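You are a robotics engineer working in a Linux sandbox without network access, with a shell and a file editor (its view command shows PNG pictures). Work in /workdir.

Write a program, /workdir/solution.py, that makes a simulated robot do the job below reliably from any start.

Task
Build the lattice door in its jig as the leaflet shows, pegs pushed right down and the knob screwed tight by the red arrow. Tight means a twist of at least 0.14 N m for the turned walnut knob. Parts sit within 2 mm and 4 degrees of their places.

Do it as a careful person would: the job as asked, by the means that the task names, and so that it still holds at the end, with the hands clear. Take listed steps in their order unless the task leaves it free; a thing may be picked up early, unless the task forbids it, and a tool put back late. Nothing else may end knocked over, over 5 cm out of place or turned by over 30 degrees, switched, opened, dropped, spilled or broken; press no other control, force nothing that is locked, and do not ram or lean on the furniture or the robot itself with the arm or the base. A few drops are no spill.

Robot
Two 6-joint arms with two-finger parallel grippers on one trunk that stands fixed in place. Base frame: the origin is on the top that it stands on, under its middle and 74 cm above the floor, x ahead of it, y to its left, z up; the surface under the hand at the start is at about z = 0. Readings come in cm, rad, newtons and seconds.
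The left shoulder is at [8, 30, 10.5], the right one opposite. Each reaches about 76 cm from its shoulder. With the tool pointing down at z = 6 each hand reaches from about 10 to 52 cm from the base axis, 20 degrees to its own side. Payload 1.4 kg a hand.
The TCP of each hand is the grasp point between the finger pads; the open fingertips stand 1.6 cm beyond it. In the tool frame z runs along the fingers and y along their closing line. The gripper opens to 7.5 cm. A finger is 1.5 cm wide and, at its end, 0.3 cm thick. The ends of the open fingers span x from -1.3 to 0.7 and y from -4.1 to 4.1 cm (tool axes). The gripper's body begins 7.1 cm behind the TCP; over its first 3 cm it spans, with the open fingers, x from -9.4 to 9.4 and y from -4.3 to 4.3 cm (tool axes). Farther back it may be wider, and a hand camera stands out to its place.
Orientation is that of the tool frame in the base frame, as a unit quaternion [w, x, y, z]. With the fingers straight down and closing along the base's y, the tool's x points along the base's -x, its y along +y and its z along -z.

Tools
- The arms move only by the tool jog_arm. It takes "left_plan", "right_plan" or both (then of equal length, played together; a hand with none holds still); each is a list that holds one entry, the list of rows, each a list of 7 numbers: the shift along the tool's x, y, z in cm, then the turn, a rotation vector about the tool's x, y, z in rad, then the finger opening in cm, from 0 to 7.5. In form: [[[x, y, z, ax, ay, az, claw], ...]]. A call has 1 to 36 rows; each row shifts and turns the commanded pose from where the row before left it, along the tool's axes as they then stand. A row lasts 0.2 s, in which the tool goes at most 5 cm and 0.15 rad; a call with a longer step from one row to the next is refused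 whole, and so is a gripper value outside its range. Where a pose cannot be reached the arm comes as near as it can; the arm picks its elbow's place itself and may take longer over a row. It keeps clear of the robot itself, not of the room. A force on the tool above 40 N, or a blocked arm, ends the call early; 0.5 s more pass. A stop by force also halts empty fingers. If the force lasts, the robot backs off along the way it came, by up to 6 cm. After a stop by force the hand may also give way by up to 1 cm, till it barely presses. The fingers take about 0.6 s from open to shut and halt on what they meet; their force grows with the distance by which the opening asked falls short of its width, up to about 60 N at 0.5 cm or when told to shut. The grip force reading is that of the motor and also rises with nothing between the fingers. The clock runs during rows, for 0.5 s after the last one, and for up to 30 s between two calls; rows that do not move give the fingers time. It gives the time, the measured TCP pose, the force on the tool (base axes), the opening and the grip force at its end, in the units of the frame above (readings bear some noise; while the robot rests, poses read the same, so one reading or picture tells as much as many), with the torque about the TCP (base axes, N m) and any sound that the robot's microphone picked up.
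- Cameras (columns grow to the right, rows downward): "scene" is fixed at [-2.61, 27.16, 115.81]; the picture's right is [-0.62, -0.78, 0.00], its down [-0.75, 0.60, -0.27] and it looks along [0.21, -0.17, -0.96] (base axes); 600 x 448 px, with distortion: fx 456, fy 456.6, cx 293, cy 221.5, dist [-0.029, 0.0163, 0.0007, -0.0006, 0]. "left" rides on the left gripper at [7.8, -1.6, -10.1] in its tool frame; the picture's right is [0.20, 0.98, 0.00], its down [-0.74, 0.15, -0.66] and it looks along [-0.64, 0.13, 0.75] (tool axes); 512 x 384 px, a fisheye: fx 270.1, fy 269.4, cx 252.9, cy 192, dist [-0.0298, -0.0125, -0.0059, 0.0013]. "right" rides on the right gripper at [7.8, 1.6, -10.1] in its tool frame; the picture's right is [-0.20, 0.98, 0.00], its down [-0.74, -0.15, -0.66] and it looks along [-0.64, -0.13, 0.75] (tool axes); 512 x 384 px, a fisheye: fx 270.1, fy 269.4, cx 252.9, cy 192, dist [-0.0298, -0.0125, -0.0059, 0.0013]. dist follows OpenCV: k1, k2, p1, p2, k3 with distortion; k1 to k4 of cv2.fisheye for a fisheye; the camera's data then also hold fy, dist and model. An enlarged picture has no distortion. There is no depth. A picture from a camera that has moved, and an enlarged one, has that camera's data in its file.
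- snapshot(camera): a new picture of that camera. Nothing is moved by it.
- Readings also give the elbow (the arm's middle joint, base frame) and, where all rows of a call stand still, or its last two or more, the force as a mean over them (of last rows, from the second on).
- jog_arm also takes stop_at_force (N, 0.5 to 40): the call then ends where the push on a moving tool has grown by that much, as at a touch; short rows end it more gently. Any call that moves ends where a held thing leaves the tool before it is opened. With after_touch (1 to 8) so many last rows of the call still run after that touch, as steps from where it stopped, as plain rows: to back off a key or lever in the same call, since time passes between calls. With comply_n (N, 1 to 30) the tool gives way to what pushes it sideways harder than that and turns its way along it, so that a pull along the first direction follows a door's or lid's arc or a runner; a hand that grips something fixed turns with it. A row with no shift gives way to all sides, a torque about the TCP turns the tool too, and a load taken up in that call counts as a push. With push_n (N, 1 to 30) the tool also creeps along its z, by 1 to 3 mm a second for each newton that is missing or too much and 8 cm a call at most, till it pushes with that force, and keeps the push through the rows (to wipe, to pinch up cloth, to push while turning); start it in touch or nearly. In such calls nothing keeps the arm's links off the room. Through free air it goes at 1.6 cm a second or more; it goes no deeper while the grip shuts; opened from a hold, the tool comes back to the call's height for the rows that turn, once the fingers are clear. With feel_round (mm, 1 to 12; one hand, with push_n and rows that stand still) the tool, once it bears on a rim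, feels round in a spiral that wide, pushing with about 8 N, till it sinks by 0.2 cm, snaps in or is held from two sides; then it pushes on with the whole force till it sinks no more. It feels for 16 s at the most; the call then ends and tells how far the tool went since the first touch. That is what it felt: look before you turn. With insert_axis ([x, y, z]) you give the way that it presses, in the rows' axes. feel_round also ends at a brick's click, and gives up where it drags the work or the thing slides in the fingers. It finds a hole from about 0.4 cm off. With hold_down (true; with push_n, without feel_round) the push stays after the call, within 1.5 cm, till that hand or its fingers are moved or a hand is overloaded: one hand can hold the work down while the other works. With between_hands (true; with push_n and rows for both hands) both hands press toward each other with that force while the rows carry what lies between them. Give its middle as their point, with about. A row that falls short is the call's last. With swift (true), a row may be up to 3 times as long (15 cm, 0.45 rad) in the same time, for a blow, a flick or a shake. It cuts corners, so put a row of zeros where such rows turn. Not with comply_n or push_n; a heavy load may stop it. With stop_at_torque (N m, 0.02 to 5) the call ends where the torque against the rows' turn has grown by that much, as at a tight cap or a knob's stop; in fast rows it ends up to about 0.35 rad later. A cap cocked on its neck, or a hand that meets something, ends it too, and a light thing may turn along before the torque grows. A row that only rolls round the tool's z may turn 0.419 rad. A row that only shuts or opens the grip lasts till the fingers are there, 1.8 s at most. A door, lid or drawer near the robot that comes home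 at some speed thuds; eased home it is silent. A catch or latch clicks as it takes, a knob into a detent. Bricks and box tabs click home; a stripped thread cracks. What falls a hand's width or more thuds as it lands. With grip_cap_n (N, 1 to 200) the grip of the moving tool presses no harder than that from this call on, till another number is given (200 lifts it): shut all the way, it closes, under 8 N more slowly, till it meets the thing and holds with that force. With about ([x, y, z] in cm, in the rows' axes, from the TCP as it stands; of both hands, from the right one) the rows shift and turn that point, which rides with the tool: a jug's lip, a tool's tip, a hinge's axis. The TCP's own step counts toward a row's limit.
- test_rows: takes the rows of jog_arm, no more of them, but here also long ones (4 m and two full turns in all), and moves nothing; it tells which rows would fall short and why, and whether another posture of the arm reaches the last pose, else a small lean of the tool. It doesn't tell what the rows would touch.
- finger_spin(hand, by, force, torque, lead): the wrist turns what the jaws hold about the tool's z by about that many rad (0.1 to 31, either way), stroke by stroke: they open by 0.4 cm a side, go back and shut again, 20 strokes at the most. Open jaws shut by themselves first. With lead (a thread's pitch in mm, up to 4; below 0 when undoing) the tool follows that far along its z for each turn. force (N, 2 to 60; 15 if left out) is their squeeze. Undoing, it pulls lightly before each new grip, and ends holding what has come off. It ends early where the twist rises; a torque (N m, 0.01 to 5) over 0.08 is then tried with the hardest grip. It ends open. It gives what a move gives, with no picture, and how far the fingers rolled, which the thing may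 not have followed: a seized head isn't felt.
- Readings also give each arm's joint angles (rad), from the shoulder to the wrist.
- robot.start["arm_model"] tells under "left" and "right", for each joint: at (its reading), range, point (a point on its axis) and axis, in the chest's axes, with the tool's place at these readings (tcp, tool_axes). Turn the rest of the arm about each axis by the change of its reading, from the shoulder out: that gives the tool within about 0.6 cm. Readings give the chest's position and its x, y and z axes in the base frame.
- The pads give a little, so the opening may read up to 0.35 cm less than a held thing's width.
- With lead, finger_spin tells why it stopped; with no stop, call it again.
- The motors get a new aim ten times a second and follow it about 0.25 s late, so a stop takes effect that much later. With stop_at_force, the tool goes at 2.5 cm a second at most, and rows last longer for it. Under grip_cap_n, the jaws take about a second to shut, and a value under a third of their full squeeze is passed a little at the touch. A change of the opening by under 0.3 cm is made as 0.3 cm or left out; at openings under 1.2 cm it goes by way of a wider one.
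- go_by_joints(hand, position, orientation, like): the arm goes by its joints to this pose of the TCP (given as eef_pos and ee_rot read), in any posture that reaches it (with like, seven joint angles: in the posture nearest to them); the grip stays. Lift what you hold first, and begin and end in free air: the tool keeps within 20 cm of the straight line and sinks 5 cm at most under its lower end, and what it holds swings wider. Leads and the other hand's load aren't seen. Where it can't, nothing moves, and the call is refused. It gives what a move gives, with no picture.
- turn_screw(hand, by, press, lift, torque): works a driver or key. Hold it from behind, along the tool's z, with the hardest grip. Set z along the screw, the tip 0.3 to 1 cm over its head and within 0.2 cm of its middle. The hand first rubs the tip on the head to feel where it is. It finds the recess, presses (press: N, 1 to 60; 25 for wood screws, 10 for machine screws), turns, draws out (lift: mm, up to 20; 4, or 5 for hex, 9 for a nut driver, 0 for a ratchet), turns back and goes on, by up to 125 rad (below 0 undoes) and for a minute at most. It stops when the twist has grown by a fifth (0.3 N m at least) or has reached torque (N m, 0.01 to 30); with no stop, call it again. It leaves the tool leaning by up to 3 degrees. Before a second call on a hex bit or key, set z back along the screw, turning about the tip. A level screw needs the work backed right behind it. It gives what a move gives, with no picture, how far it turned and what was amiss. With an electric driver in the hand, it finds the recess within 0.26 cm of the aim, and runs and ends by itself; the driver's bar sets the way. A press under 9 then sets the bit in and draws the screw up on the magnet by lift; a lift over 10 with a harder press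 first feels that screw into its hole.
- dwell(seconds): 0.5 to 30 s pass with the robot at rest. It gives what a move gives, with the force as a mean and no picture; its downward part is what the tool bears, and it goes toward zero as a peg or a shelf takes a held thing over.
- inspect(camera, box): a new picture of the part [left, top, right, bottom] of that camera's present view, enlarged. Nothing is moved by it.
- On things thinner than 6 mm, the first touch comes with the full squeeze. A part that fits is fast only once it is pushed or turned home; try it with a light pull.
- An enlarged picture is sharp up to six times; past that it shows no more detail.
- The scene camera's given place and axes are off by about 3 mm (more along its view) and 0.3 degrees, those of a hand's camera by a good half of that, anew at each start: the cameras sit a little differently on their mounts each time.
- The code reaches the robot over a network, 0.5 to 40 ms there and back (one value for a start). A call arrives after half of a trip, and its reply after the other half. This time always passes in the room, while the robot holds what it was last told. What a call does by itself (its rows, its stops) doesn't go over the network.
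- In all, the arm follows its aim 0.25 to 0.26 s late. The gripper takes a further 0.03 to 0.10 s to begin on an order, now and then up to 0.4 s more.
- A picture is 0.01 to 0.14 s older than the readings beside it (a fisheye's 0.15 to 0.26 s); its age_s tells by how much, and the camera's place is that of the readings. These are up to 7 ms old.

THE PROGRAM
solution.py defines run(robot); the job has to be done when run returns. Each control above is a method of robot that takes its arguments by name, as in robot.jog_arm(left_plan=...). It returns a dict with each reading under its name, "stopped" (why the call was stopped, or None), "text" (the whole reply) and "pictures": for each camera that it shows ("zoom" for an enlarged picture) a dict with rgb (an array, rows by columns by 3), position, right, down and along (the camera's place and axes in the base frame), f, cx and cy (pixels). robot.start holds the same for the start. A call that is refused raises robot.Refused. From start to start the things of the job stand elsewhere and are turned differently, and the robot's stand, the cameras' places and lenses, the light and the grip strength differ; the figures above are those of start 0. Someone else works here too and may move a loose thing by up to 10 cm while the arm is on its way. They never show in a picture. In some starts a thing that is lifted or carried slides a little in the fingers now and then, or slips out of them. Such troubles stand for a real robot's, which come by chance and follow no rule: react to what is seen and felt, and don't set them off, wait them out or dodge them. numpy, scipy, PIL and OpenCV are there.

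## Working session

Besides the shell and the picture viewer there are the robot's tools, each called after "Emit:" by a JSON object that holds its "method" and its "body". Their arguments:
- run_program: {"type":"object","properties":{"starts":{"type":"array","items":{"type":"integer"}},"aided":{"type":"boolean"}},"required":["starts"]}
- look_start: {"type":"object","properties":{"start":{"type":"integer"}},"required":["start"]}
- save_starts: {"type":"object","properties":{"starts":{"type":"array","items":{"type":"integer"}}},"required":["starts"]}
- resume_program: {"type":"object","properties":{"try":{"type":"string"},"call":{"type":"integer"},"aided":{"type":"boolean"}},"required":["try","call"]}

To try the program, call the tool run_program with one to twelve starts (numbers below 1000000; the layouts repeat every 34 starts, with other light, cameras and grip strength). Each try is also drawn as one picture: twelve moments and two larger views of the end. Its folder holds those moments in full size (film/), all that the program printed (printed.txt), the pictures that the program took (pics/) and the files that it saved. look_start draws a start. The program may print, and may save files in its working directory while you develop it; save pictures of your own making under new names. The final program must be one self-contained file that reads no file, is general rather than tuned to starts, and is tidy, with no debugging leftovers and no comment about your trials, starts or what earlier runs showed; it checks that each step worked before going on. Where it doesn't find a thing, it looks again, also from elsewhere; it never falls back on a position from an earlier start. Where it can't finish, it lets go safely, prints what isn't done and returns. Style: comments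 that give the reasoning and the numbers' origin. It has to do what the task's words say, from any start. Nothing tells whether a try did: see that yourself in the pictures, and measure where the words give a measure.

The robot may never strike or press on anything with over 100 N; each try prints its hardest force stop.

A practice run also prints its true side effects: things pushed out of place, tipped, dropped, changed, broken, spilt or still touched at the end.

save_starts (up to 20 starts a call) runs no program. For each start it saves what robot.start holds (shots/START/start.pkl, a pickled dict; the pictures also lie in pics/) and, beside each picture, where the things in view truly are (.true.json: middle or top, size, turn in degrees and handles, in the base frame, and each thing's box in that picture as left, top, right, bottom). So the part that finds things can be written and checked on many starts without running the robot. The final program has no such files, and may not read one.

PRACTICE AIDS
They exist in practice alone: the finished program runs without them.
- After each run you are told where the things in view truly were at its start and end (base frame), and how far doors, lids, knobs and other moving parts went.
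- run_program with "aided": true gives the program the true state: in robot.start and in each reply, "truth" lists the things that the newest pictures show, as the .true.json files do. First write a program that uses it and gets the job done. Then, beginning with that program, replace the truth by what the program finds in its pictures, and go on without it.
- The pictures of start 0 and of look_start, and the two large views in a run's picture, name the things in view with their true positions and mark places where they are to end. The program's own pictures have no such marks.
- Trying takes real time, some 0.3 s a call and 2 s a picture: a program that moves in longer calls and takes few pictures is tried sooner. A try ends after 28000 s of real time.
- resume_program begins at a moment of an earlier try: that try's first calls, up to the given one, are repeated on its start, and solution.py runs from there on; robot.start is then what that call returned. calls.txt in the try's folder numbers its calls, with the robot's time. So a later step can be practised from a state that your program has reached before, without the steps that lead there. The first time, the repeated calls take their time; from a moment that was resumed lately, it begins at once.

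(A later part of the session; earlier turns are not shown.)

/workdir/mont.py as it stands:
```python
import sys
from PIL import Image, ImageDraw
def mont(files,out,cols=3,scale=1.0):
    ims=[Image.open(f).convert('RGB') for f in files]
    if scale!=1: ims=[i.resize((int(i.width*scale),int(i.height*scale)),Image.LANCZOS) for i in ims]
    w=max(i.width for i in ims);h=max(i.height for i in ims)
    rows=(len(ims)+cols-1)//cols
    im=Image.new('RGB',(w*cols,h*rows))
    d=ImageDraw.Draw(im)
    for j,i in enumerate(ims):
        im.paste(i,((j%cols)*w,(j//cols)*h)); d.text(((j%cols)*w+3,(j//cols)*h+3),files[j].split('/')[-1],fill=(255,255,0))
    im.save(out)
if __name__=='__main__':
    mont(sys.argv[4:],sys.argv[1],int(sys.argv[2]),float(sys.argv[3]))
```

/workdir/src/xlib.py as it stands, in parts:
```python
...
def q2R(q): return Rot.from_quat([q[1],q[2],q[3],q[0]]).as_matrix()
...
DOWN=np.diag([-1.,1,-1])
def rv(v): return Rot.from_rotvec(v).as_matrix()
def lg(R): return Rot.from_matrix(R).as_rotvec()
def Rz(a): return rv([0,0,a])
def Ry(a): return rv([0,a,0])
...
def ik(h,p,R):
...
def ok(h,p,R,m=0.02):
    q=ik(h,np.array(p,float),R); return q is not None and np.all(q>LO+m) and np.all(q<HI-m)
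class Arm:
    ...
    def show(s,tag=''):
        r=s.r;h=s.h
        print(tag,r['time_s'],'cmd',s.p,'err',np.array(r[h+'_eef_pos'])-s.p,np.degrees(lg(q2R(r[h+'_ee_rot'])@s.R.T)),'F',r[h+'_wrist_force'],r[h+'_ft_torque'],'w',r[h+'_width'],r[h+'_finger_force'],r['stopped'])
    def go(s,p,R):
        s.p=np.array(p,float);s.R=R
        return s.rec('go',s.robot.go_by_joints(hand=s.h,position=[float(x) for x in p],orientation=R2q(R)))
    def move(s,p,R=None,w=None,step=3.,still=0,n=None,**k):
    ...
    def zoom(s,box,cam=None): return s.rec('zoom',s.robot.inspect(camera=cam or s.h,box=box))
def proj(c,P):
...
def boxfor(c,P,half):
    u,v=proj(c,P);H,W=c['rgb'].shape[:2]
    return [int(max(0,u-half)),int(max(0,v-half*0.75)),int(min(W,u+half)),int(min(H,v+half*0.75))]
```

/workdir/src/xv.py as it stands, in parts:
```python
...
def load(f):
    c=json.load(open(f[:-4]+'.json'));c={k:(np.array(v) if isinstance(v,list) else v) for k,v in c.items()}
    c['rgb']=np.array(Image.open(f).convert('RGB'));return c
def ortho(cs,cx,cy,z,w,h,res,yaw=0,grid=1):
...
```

View /workdir/tmp/a.png

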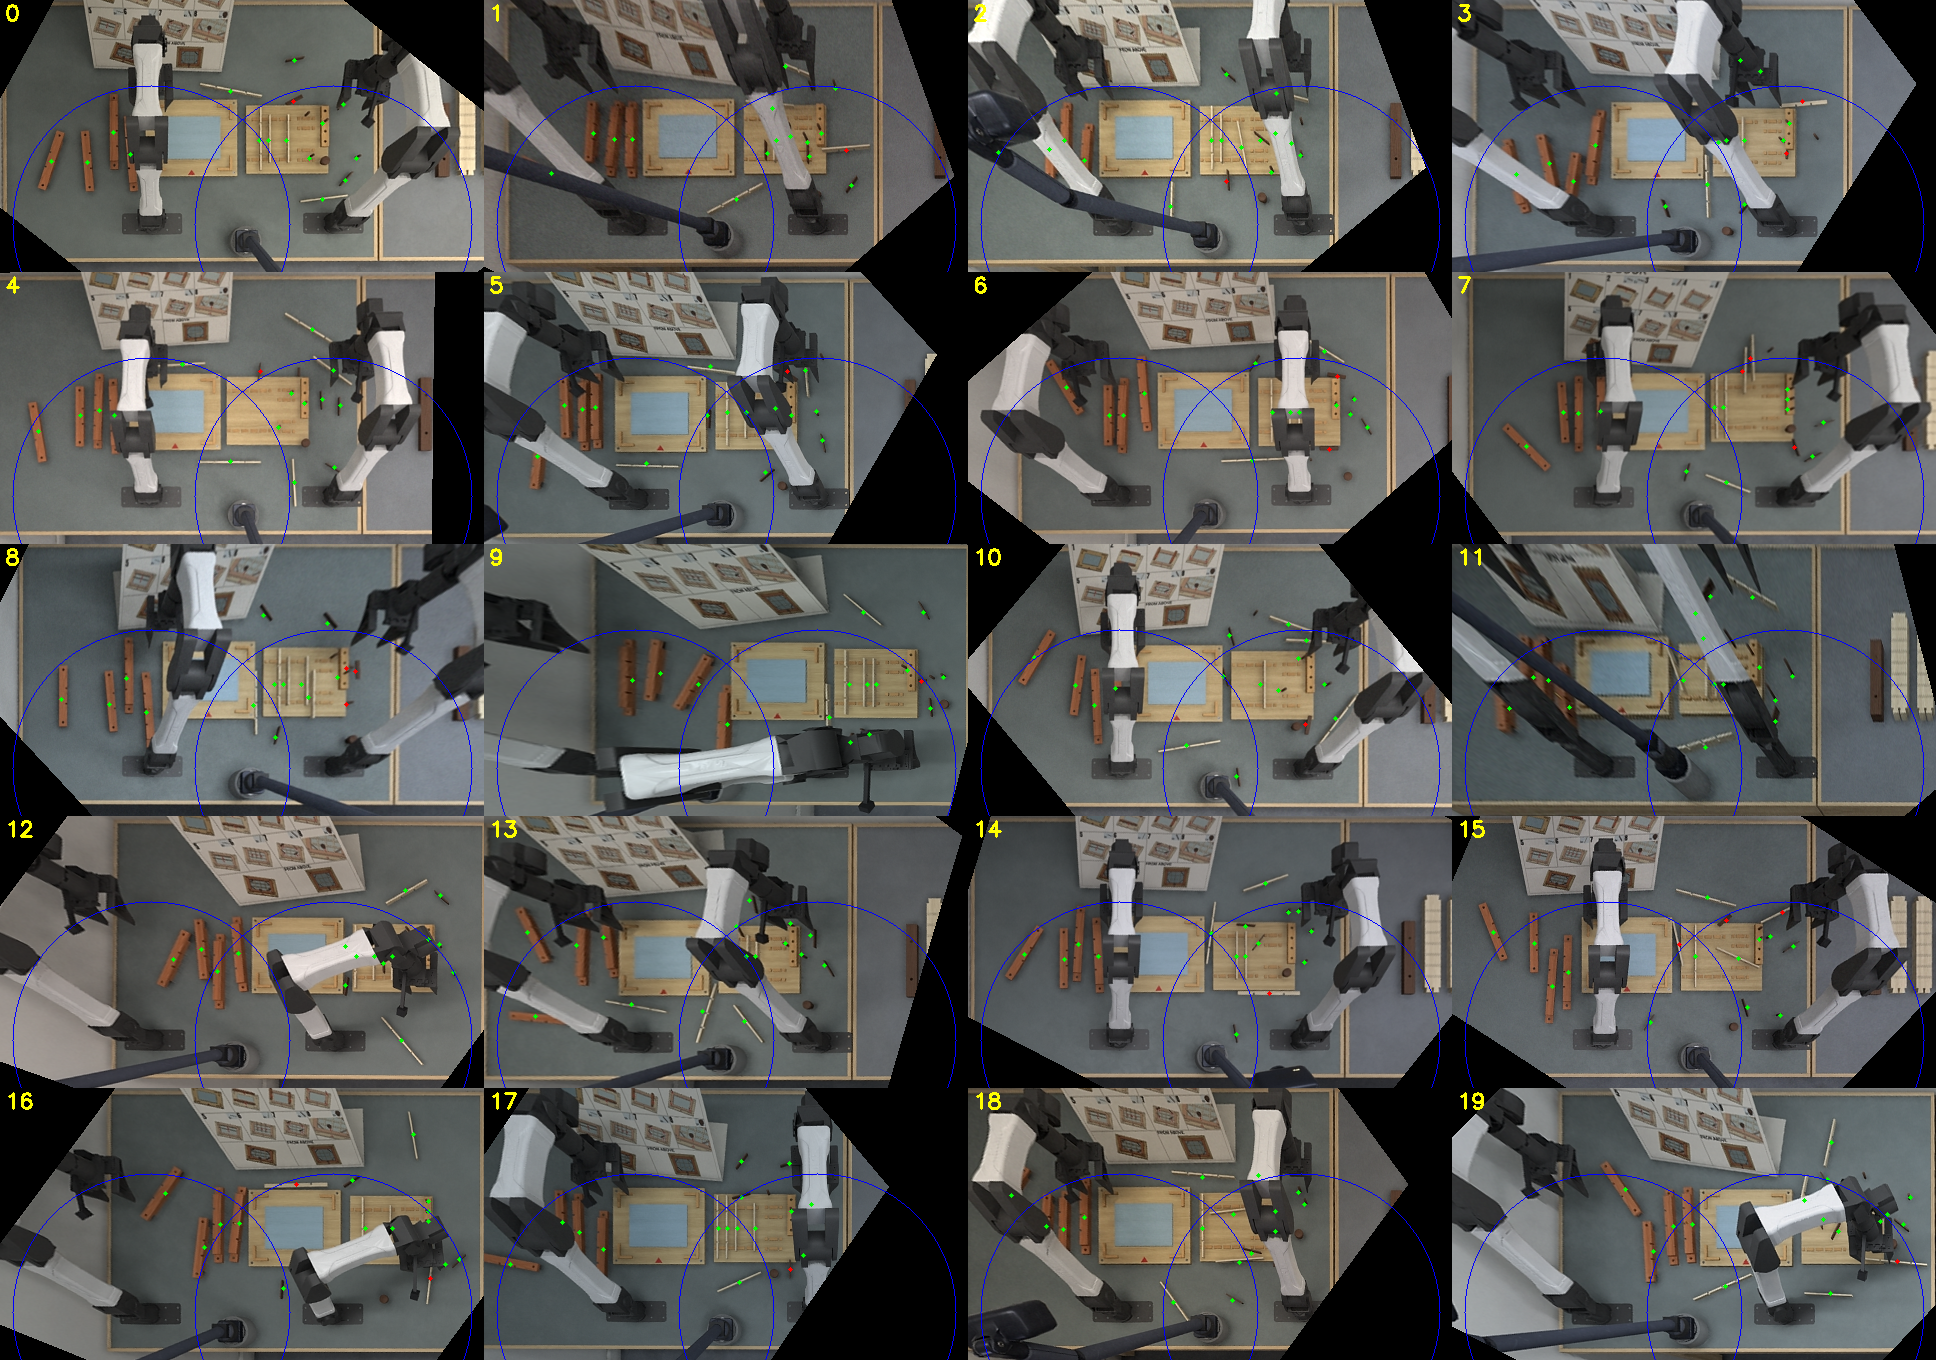

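View /workdir/tmp/b.png

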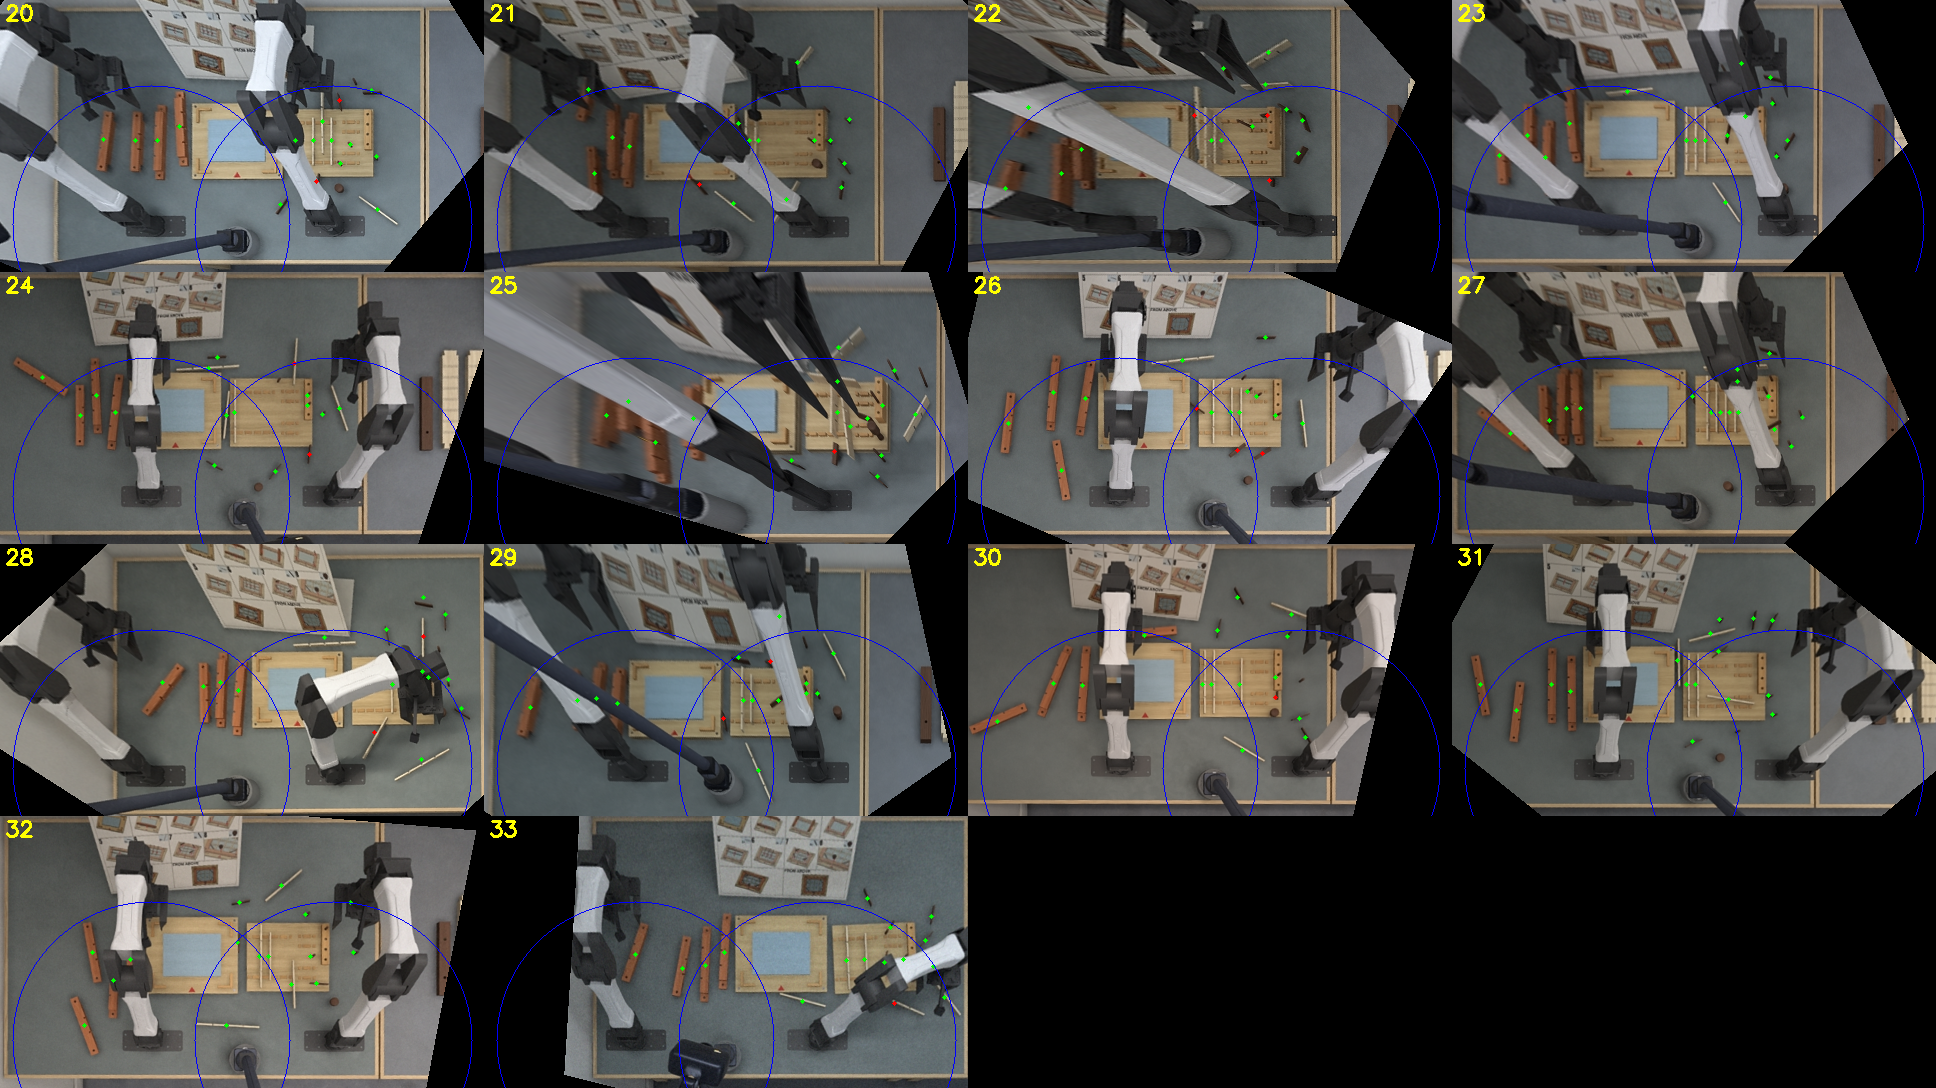

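```bash
cd /workdir
cat >> src/xlib.py <<'E'
def strip(c,xc,yc,h):
    d=np.array([[xc-h,yc,1],[xc+h,yc,1]])@np.array([c['right'],c['down'],c['along']])+c['position']
    uv=proj(c,d);v=max(0,uv[:,1].mean()-8)
    return [int(max(0,uv[0,0])),int(v),int(min(512,uv[1,0])),int(v+16)]
E
cat > src/e3.py <<'E'
def run(robot):
    log=[];A=Arm(robot,'left',log);B=Arm(robot,'right',log)
    S=robot.start['pictures']['scene'];rng=np.random.default_rng(1)
    A.go([35,33,12],DOWN);B.go([35,-33,12],DOWN)
    for b in ([100,0,400,4],[100,0,400,1],[250,100,254,104],[100,-50,400,50],[100.5,20.5,300.5,60]):
        try: r=A.zoom(b);p=r['pictures']['zoom'];print(b,r['text'],p['f'],p['cx'],p['cy'])
        except robot.Refused as e: print(b,e)
    A.move([25,45,12],Rz(.6)@DOWN);B.move([25,-48,12],Rz(-.6)@DOWN)
    for P in [[x,y,1] for x in (27,41) for y in (-8,12)]: A.zoom(boxfor(S,P,45),'scene')
    for M,sg in ((A,1),(B,-1)):
        c=robot.start['pictures'][M.h];n=0
        M.move([35,25*sg,12],DOWN)
        while n<45:
            R=Rz(rng.uniform(-np.pi,np.pi))@Ry(rng.uniform(-.35,.35))@DOWN
            tgt=np.array([34+rng.uniform(-9,9),2+rng.uniform(-10,10),rng.uniform(6,15)])
            p=tgt-R@[3,0,0]
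            q=ik(M.h,p,R);q0=ik(M.h,M.p,M.R)
            if not ok(M.h,p,R,.08) or abs(q[5]-q0[5])>2.5: continue
            if not all(ok(M.h,M.p+(p-M.p)*t,M.R@rv(lg(M.R.T@R)*t)) for t in np.linspace(0,1,12)): continue
            M.move(p,R,still=1);n+=1
            M.zoom(strip(c,0,-.6,.95))
            if n%9==0:
                for ax in (0,1):
                    for d in (.15,.15,-.15,-.15):
                        M.move(M.p+np.eye(3)[ax]*d,still=0);M.zoom(strip(c,0,-.6,.95))
        M.go([30,25*sg,12],DOWN)
        for w in (7.5,5,3,1.5,0.5,0):
            M.move(M.p,w=w,still=5);M.show();M.zoom([126,100,380,230],M.h);M.zoom([0,100,512,300],M.h)
        M.move([25,45*sg,12],Rz(.6*sg)@DOWN,w=7.5)
    p=np.array([45,-15,40.]);v=p-S['position'];v/=np.linalg.norm(v)
    z=np.array([1,.3,0]);z=z-v*(z@v);z/=np.linalg.norm(z)
    for R in (np.array([v,np.cross(z,v),z]).T,np.array([-v,np.cross(z,-v),z]).T,np.array([np.cross(v,z),v,z]).T,np.array([np.cross(-v,z),-v,z]).T):
        print(ik('right',p,R))
        if not ok('right',p,R): continue
        B.go(p,R)
        for w in (7.5,1.0):
            B.move(p,w=w,still=5);B.show()
            B.zoom(boxfor(S,p-R@[0,0,8],90),'scene');B.zoom(boxfor(S,p-R@[0,0,2],45),'scene')
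    pickle.dump(log,open('log.pkl','wb'))
E
cat src/xlib.py src/e3.py > solution.py
```

```text
(no output)
```

Emit:
{"method": "run_program", "body": {"starts": [6], "aided": true}}

```text
start 6: the program ran to its end; ended at 388 s after 416 calls; force stops 0; side effects: none; picture: runs/007_start6/film.png
truly, at the start (base frame, cm): studded cherry stile middle [39.8, 21.6, 1.2], turned 4.0 degrees; cherry door rail middle [32.5, 33.3, 0.8], turned -180.0 degrees; plain cherry stile middle [32.6, 28.7, 0.8], turned -2.0 degrees; cherry door rail middle [41.8, 47.5, 0.8], turned -149.0 degrees; long lattice bar middle [17.7, -14.0, 0.6], turned -88.0 degrees; long lattice bar middle [33.5, -20.5, 1.5], turned 0.0 degrees; short lattice bar middle [53.9, -37.7, 0.6], turned 58.0 degrees; short lattice bar middle [33.5, -26.5, 1.5], turned 0.0 degrees; short lattice bar middle [33.5, -29.5, 1.5], turned 0.0 degrees; pointed walnut brace middle [45.6, -41.9, 0.2], turned 79.0 degrees; pointed walnut brace middle [28.7, -51.7, 0.6], turned 31.0 degrees; walnut peg middle [35.8, -41.5, 2.3], turned -90.0 degrees; pointed walnut brace middle [49.8, -14.8, 0.6], turned 147.0 degrees; walnut peg middle [32.9, -46.3, 1.4], turned -63.0 degrees; pointed walnut brace middle [21.4, -39.3, 0.2], turned -90.0 degrees; walnut peg middle [37.8, -47.4, 1.4], turned 88.0 degrees
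truly, at the end (base frame, cm): studded cherry stile middle [39.8, 21.6, 1.2], turned 4.0 degrees; cherry door rail middle [32.5, 33.3, 0.8], turned -180.0 degrees; plain cherry stile middle [32.6, 28.7, 0.8], turned -2.0 degrees; cherry door rail middle [41.8, 47.5, 0.8], turned -149.0 degrees; long lattice bar middle [17.7, -14.0, 0.6], turned -88.0 degrees; short lattice bar middle [53.9, -37.7, 0.6], turned 58.0 degrees; short lattice bar middle [33.5, -26.5, 1.5], turned 0.0 degrees; short lattice bar middle [33.5, -29.5, 1.5], turned 0.0 degrees; pointed walnut brace middle [45.6, -41.9, 0.2], turned 79.0 degrees; pointed walnut brace middle [28.7, -51.7, 0.6], turned 31.0 degrees; pointed walnut brace middle [49.8, -14.8, 0.6], turned 147.0 degrees; pointed walnut brace middle [21.4, -39.3, 0.2], turned -90.0 degrees; walnut peg middle [37.8, -47.4, 1.4], turned 88.0 degrees; turned walnut knob middle [12.1, -45.4, 1.4], turned -172.0 degrees; lattice door leaflet middle [65.1, -0.8, 13.3], turned -87.0 degrees; lattice parts board middle [33.5, -29.5, 1.0], turned -90.0 degrees
.1
 175.6 cmd [30. 25. 12.] err [ 0.12 -0.04 -0.13] [ 0.229  0.229 -0.115] F [-0.1, -0.6, 0.2] [0.02, -0.02, -0.01] w 7.49 0.0 None
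 177.6 cmd [30. 25. 12.] err [ 0.02 -0.02 -0.06] [0.115 0.    0.   ] F [-0.7, 0.6, 0.5] [-0.02, -0.04, -0.01] w 5.02 0.0 None
 179.6 cmd [30. 25. 12.] err [ 0.03 -0.04 -0.06] [ 0.115  0.    -0.115] F [-0.2, -0.4, 0.1] [0.02, -0.01, 0.01] w 3.0 0.0 None
 181.6 cmd [30. 25. 12.] err [ 0.03 -0.05 -0.06] [ 0.115  0.    -0.115] F [0.3, -0.7, -0.7] [-0.01, -0.02, 0.0] w 1.49 0.0 None
 183.6 cmd [30. 25. 12.] err [ 0.02 -0.05 -0.06] [ 0.115  0.    -0.115] F [-0.1, 0.3, 1.4] [-0.01, -0.01, -0.01] w 0.59 0.0 None
 185.6 cmd [30. 25. 12.] err [ 0.02 -0.06 -0.06] [ 0.115  0.    -0.115] F [-0.3, 0.3, -0.9] [0.01, -0.01, -0.01] w 0.0 41.0 None
 359.1 cmd [ 30. -25.  12.] err [ 0.17 -0.14 -0.02] [-0.688 -0.344  0.344] F [1.1, 0.0, 0.5] [-0.04, 0.0, 0.01] w 7.49 0.0 None
 361.1 cmd [ 30. -25.  12.] err [ 0.15 -0.11 -0.02] [-0.688 -0.344 -0.115] F [-0.3, 0.2, 0.1] [-0.04, -0.04, -0.02] w 5.02 0.1 None
 363.1 cmd [ 30. -25.  12.] err [ 0.05 -0.05 -0.07] [-0.458 -0.115 -0.115] F [0.5, 0.3, 0.3] [-0.03, 0.01, 0.01] w 3.0 0.1 None
 365.1 cmd [ 30. -25.  12.] err [ 0.02 -0.01 -0.06] [-0.229 -0.115 -0.115] F [-1.4, 0.4, -0.7] [-0.02, -0.02, 0.02] w 1.49 0.1 None
 367.0 cmd [ 30. -25.  12.] err [ 0.03  0.   -0.06] [-0.229 -0.115 -0.115] F [0.2, 0.4, -0.3] [0.0, 0.01, 0.0] w 0.59 0.0 None
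 369.0 cmd [ 30. -25.  12.] err [ 0.03  0.02 -0.05] [-0.229 -0.115  0.   ] F [-0.6, -1.0, 0.4] [0.02, 0.0, -0.02] w 0.0 40.5 None
[ 0.434 -0.306  2.275 -0.931  0.171  0.011]
 374.3 cmd [ 45. -15.  40.] err [ 0.07  0.1  -0.09] [-0.166  0.114  0.163] F [0.9, -0.4, 0.5] [-0.03, -0.03, 0.01] w 7.46 0.0 None
 376.4 cmd [ 45. -15.  40.] err [0.   0.02 0.  ] [-0.054 -0.233  0.255] F [-0.1, 0.2, 0.2] [-0.01, 0.02, -0.02] w 1.02 0.0 None
[ 0.437 -0.011  2.353 -1.304  0.174 -3.133]
[ 0.588 -0.134  2.287 -1.134  0.303 -1.642]
 380.0 cmd [ 45. -15.  40.] err [ 0.02 -0.08  0.04] [-0.083 -0.161  0.115] F [-0.4, -1.2, 0.9] [0.01, 0.02, 0.0] w 7.49 0.1 None
 382.2 cmd [ 45. -15.  40.] err [ 0.   -0.06  0.04] [-0.002 -0.218  0.077] F [0.3, 0.4, 0.2] [-0.05, 0.0, -0.02] w 1.06 0.0 None
[ 0.276 -0.179  2.352 -1.127  0.035  1.661]
 386.2 cmd [ 45. -15.  40.] err [ 0.09  0.07 -0.05] [-0.136  0.135 -0.047] F [1.3, -0.4, 0.3] [0.0, 0.01, -0.01] w 7.49 0.1 None
 388.4 cmd [ 45. -15.  40.] err [ 0.09  0.06 -0.05] [-0.136  0.135 -0.047] F [0.0, -0.8, 0.5] [-0.02, 0.0, -0.03] w 1.02 0.0 None
```

```bash
cd /workdir; head -5 runs/007_start6/printed.txt | cut -c1-200; P=runs/007_start6/pics; python3 mont.py tmp/a.png 4 0.83 $(ls $P/*zoom.png | tail -12); python3 mont.py tmp/b.png 4 1 $(ls $P/*zoom.png | tail -24 | head -12)
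```

```text
[100, 0, 400, 4] 1.12 times; it has an f, cx and cy of its own 303.7 263.1 552.4
[100, 0, 400, 1] 1.12 times; it has an f, cx and cy of its own 303.7 263.1 555.6
[250, 100, 254, 104] 7.07 times; it has an f, cx and cy of its own 1910.0 238.4 899.2
[100, -50, 400, 50] -50 is not a number from 0 to 384
[100.5, 20.5, 300.5, 60] 1.87 times; it has an f, cx and cy of its own 505.1 404.8 622.1
```

View /workdir/tmp/a.png

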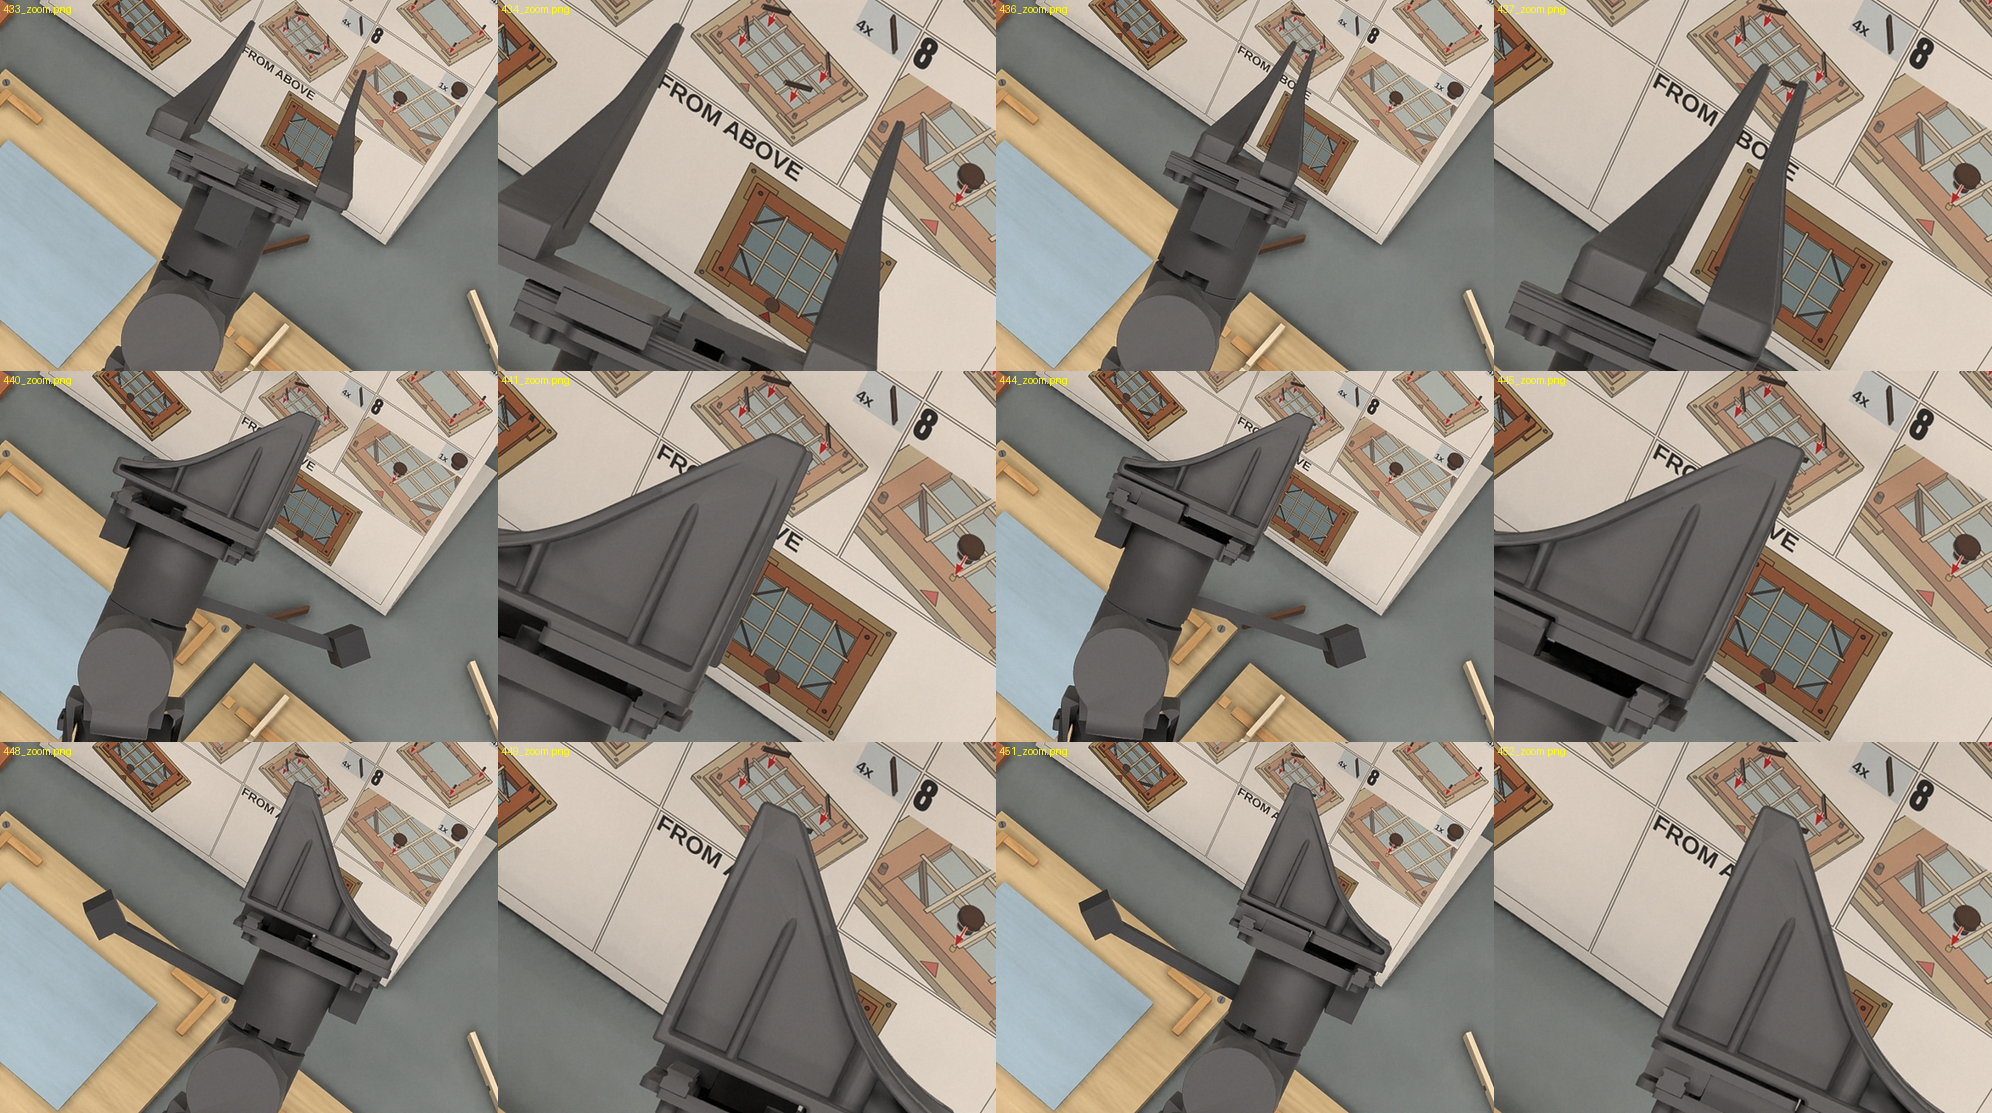

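View /workdir/tmp/b.png

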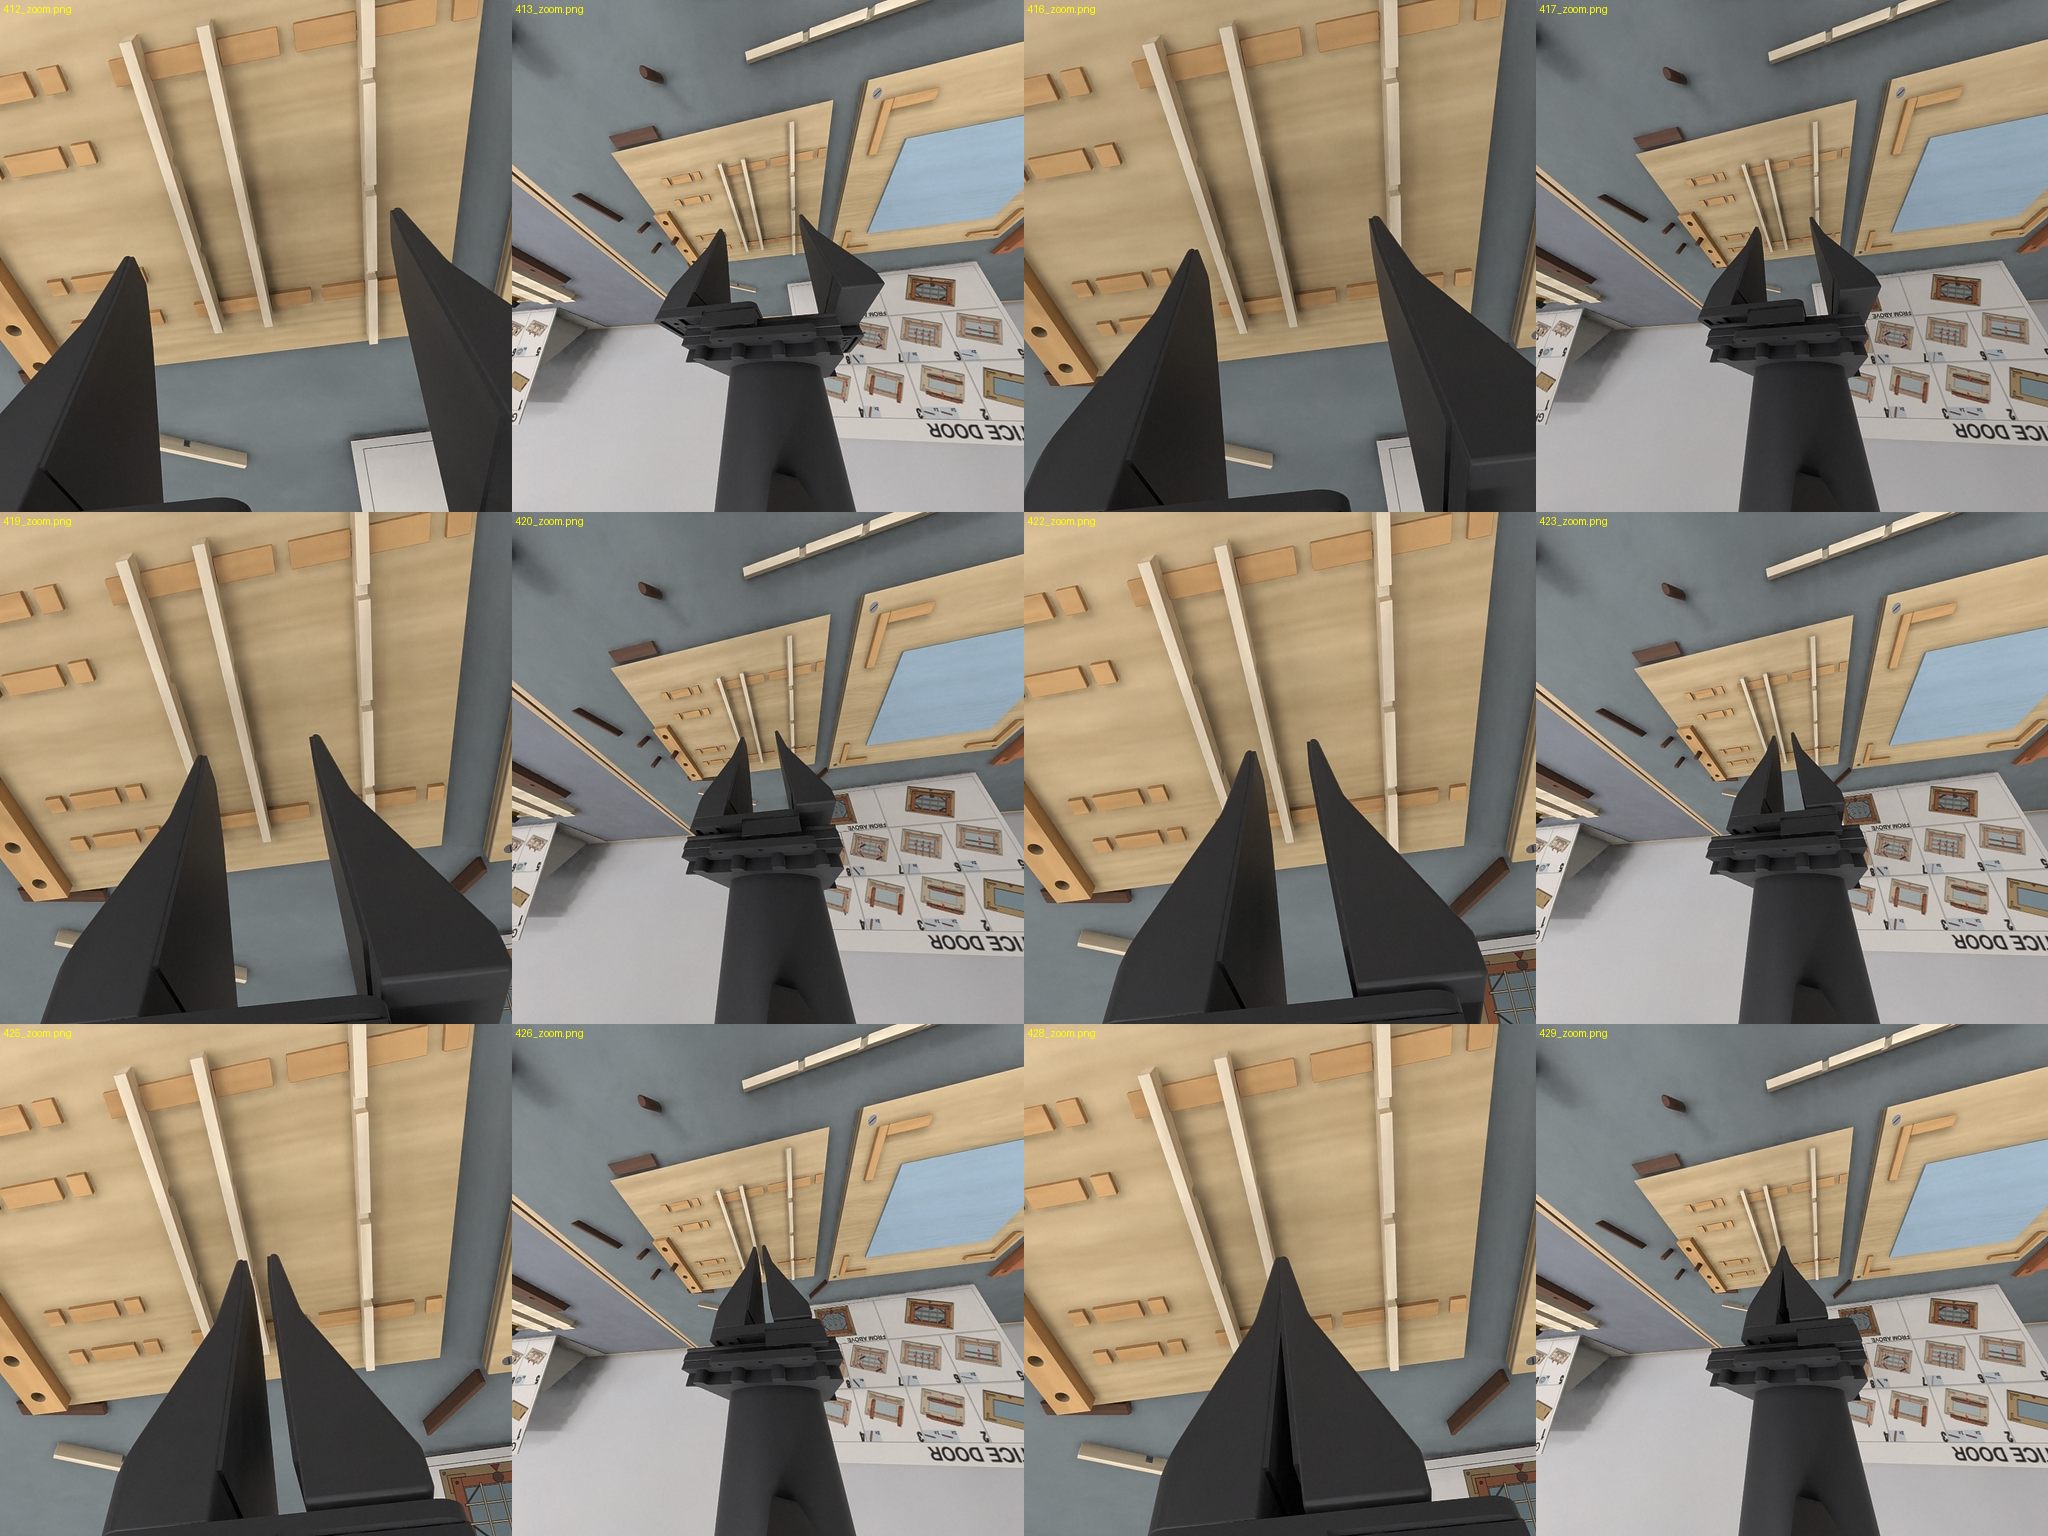

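```bash
cd /workdir; python3 - <<'E'
exec(open('/workdir/src/xv.py').read())
log=pickle.load(open('runs/007_start6/log.pkl','rb'))
Z=[l for l in log if l[0]=='zoom'][-12:]
outs=[]
for i,ax,off,w,h,res,zc in ((1,0,0.6,12,12,0.018,-3.5),(5,1,-3.75,12,12,0.018,-3.5),(4,1,0,30,30,0.045,-11),(3,0,0.6,12,12,0.018,-3.5),(11,1,0.5,12,12,0.018,-3.5),(0,0,0,30,30,0.045,-11)):
    tag,hh,p,R,r=Z[i];c=dict(r['pictures']['zoom'])
    last=[l for l in log[:[id(x) for x in log].index(id(Z[i]))] if l[0]=='jog'][-1][4]
    p=np.array(last['right_eef_pos']);R=q2R(last['right_ee_rot'])
    # frame: X=tool z, Y=tool y or x, Z=view
    M=np.array([R[:,2],R[:,1-ax],np.cross(R[:,2],R[:,1-ax])]).T
    o=p+R[:,ax]*off
    for k in ('right','down','along'): c[k]=M.T@c[k]
    c['position']=M.T@(c['position']-o)
    print(c['position'])
    im=ortho([c],zc,0,0,w,h,res,grid=1 if w<20 else 2)
    outs.append(im[:666,:666])
Image.fromarray(np.vstack([np.hstack(outs[:3]),np.hstack(outs[3:])])).save('tmp/a.png')
E
```

```text
[-0.289 -0.118 85.666]
[  0.155  -0.012 -81.141]
[  0.155  -0.012 -84.891]
[ 0.266  0.033 85.538]
[-0.304 -0.191 84.531]
[-0.289 -0.118 85.066]
```

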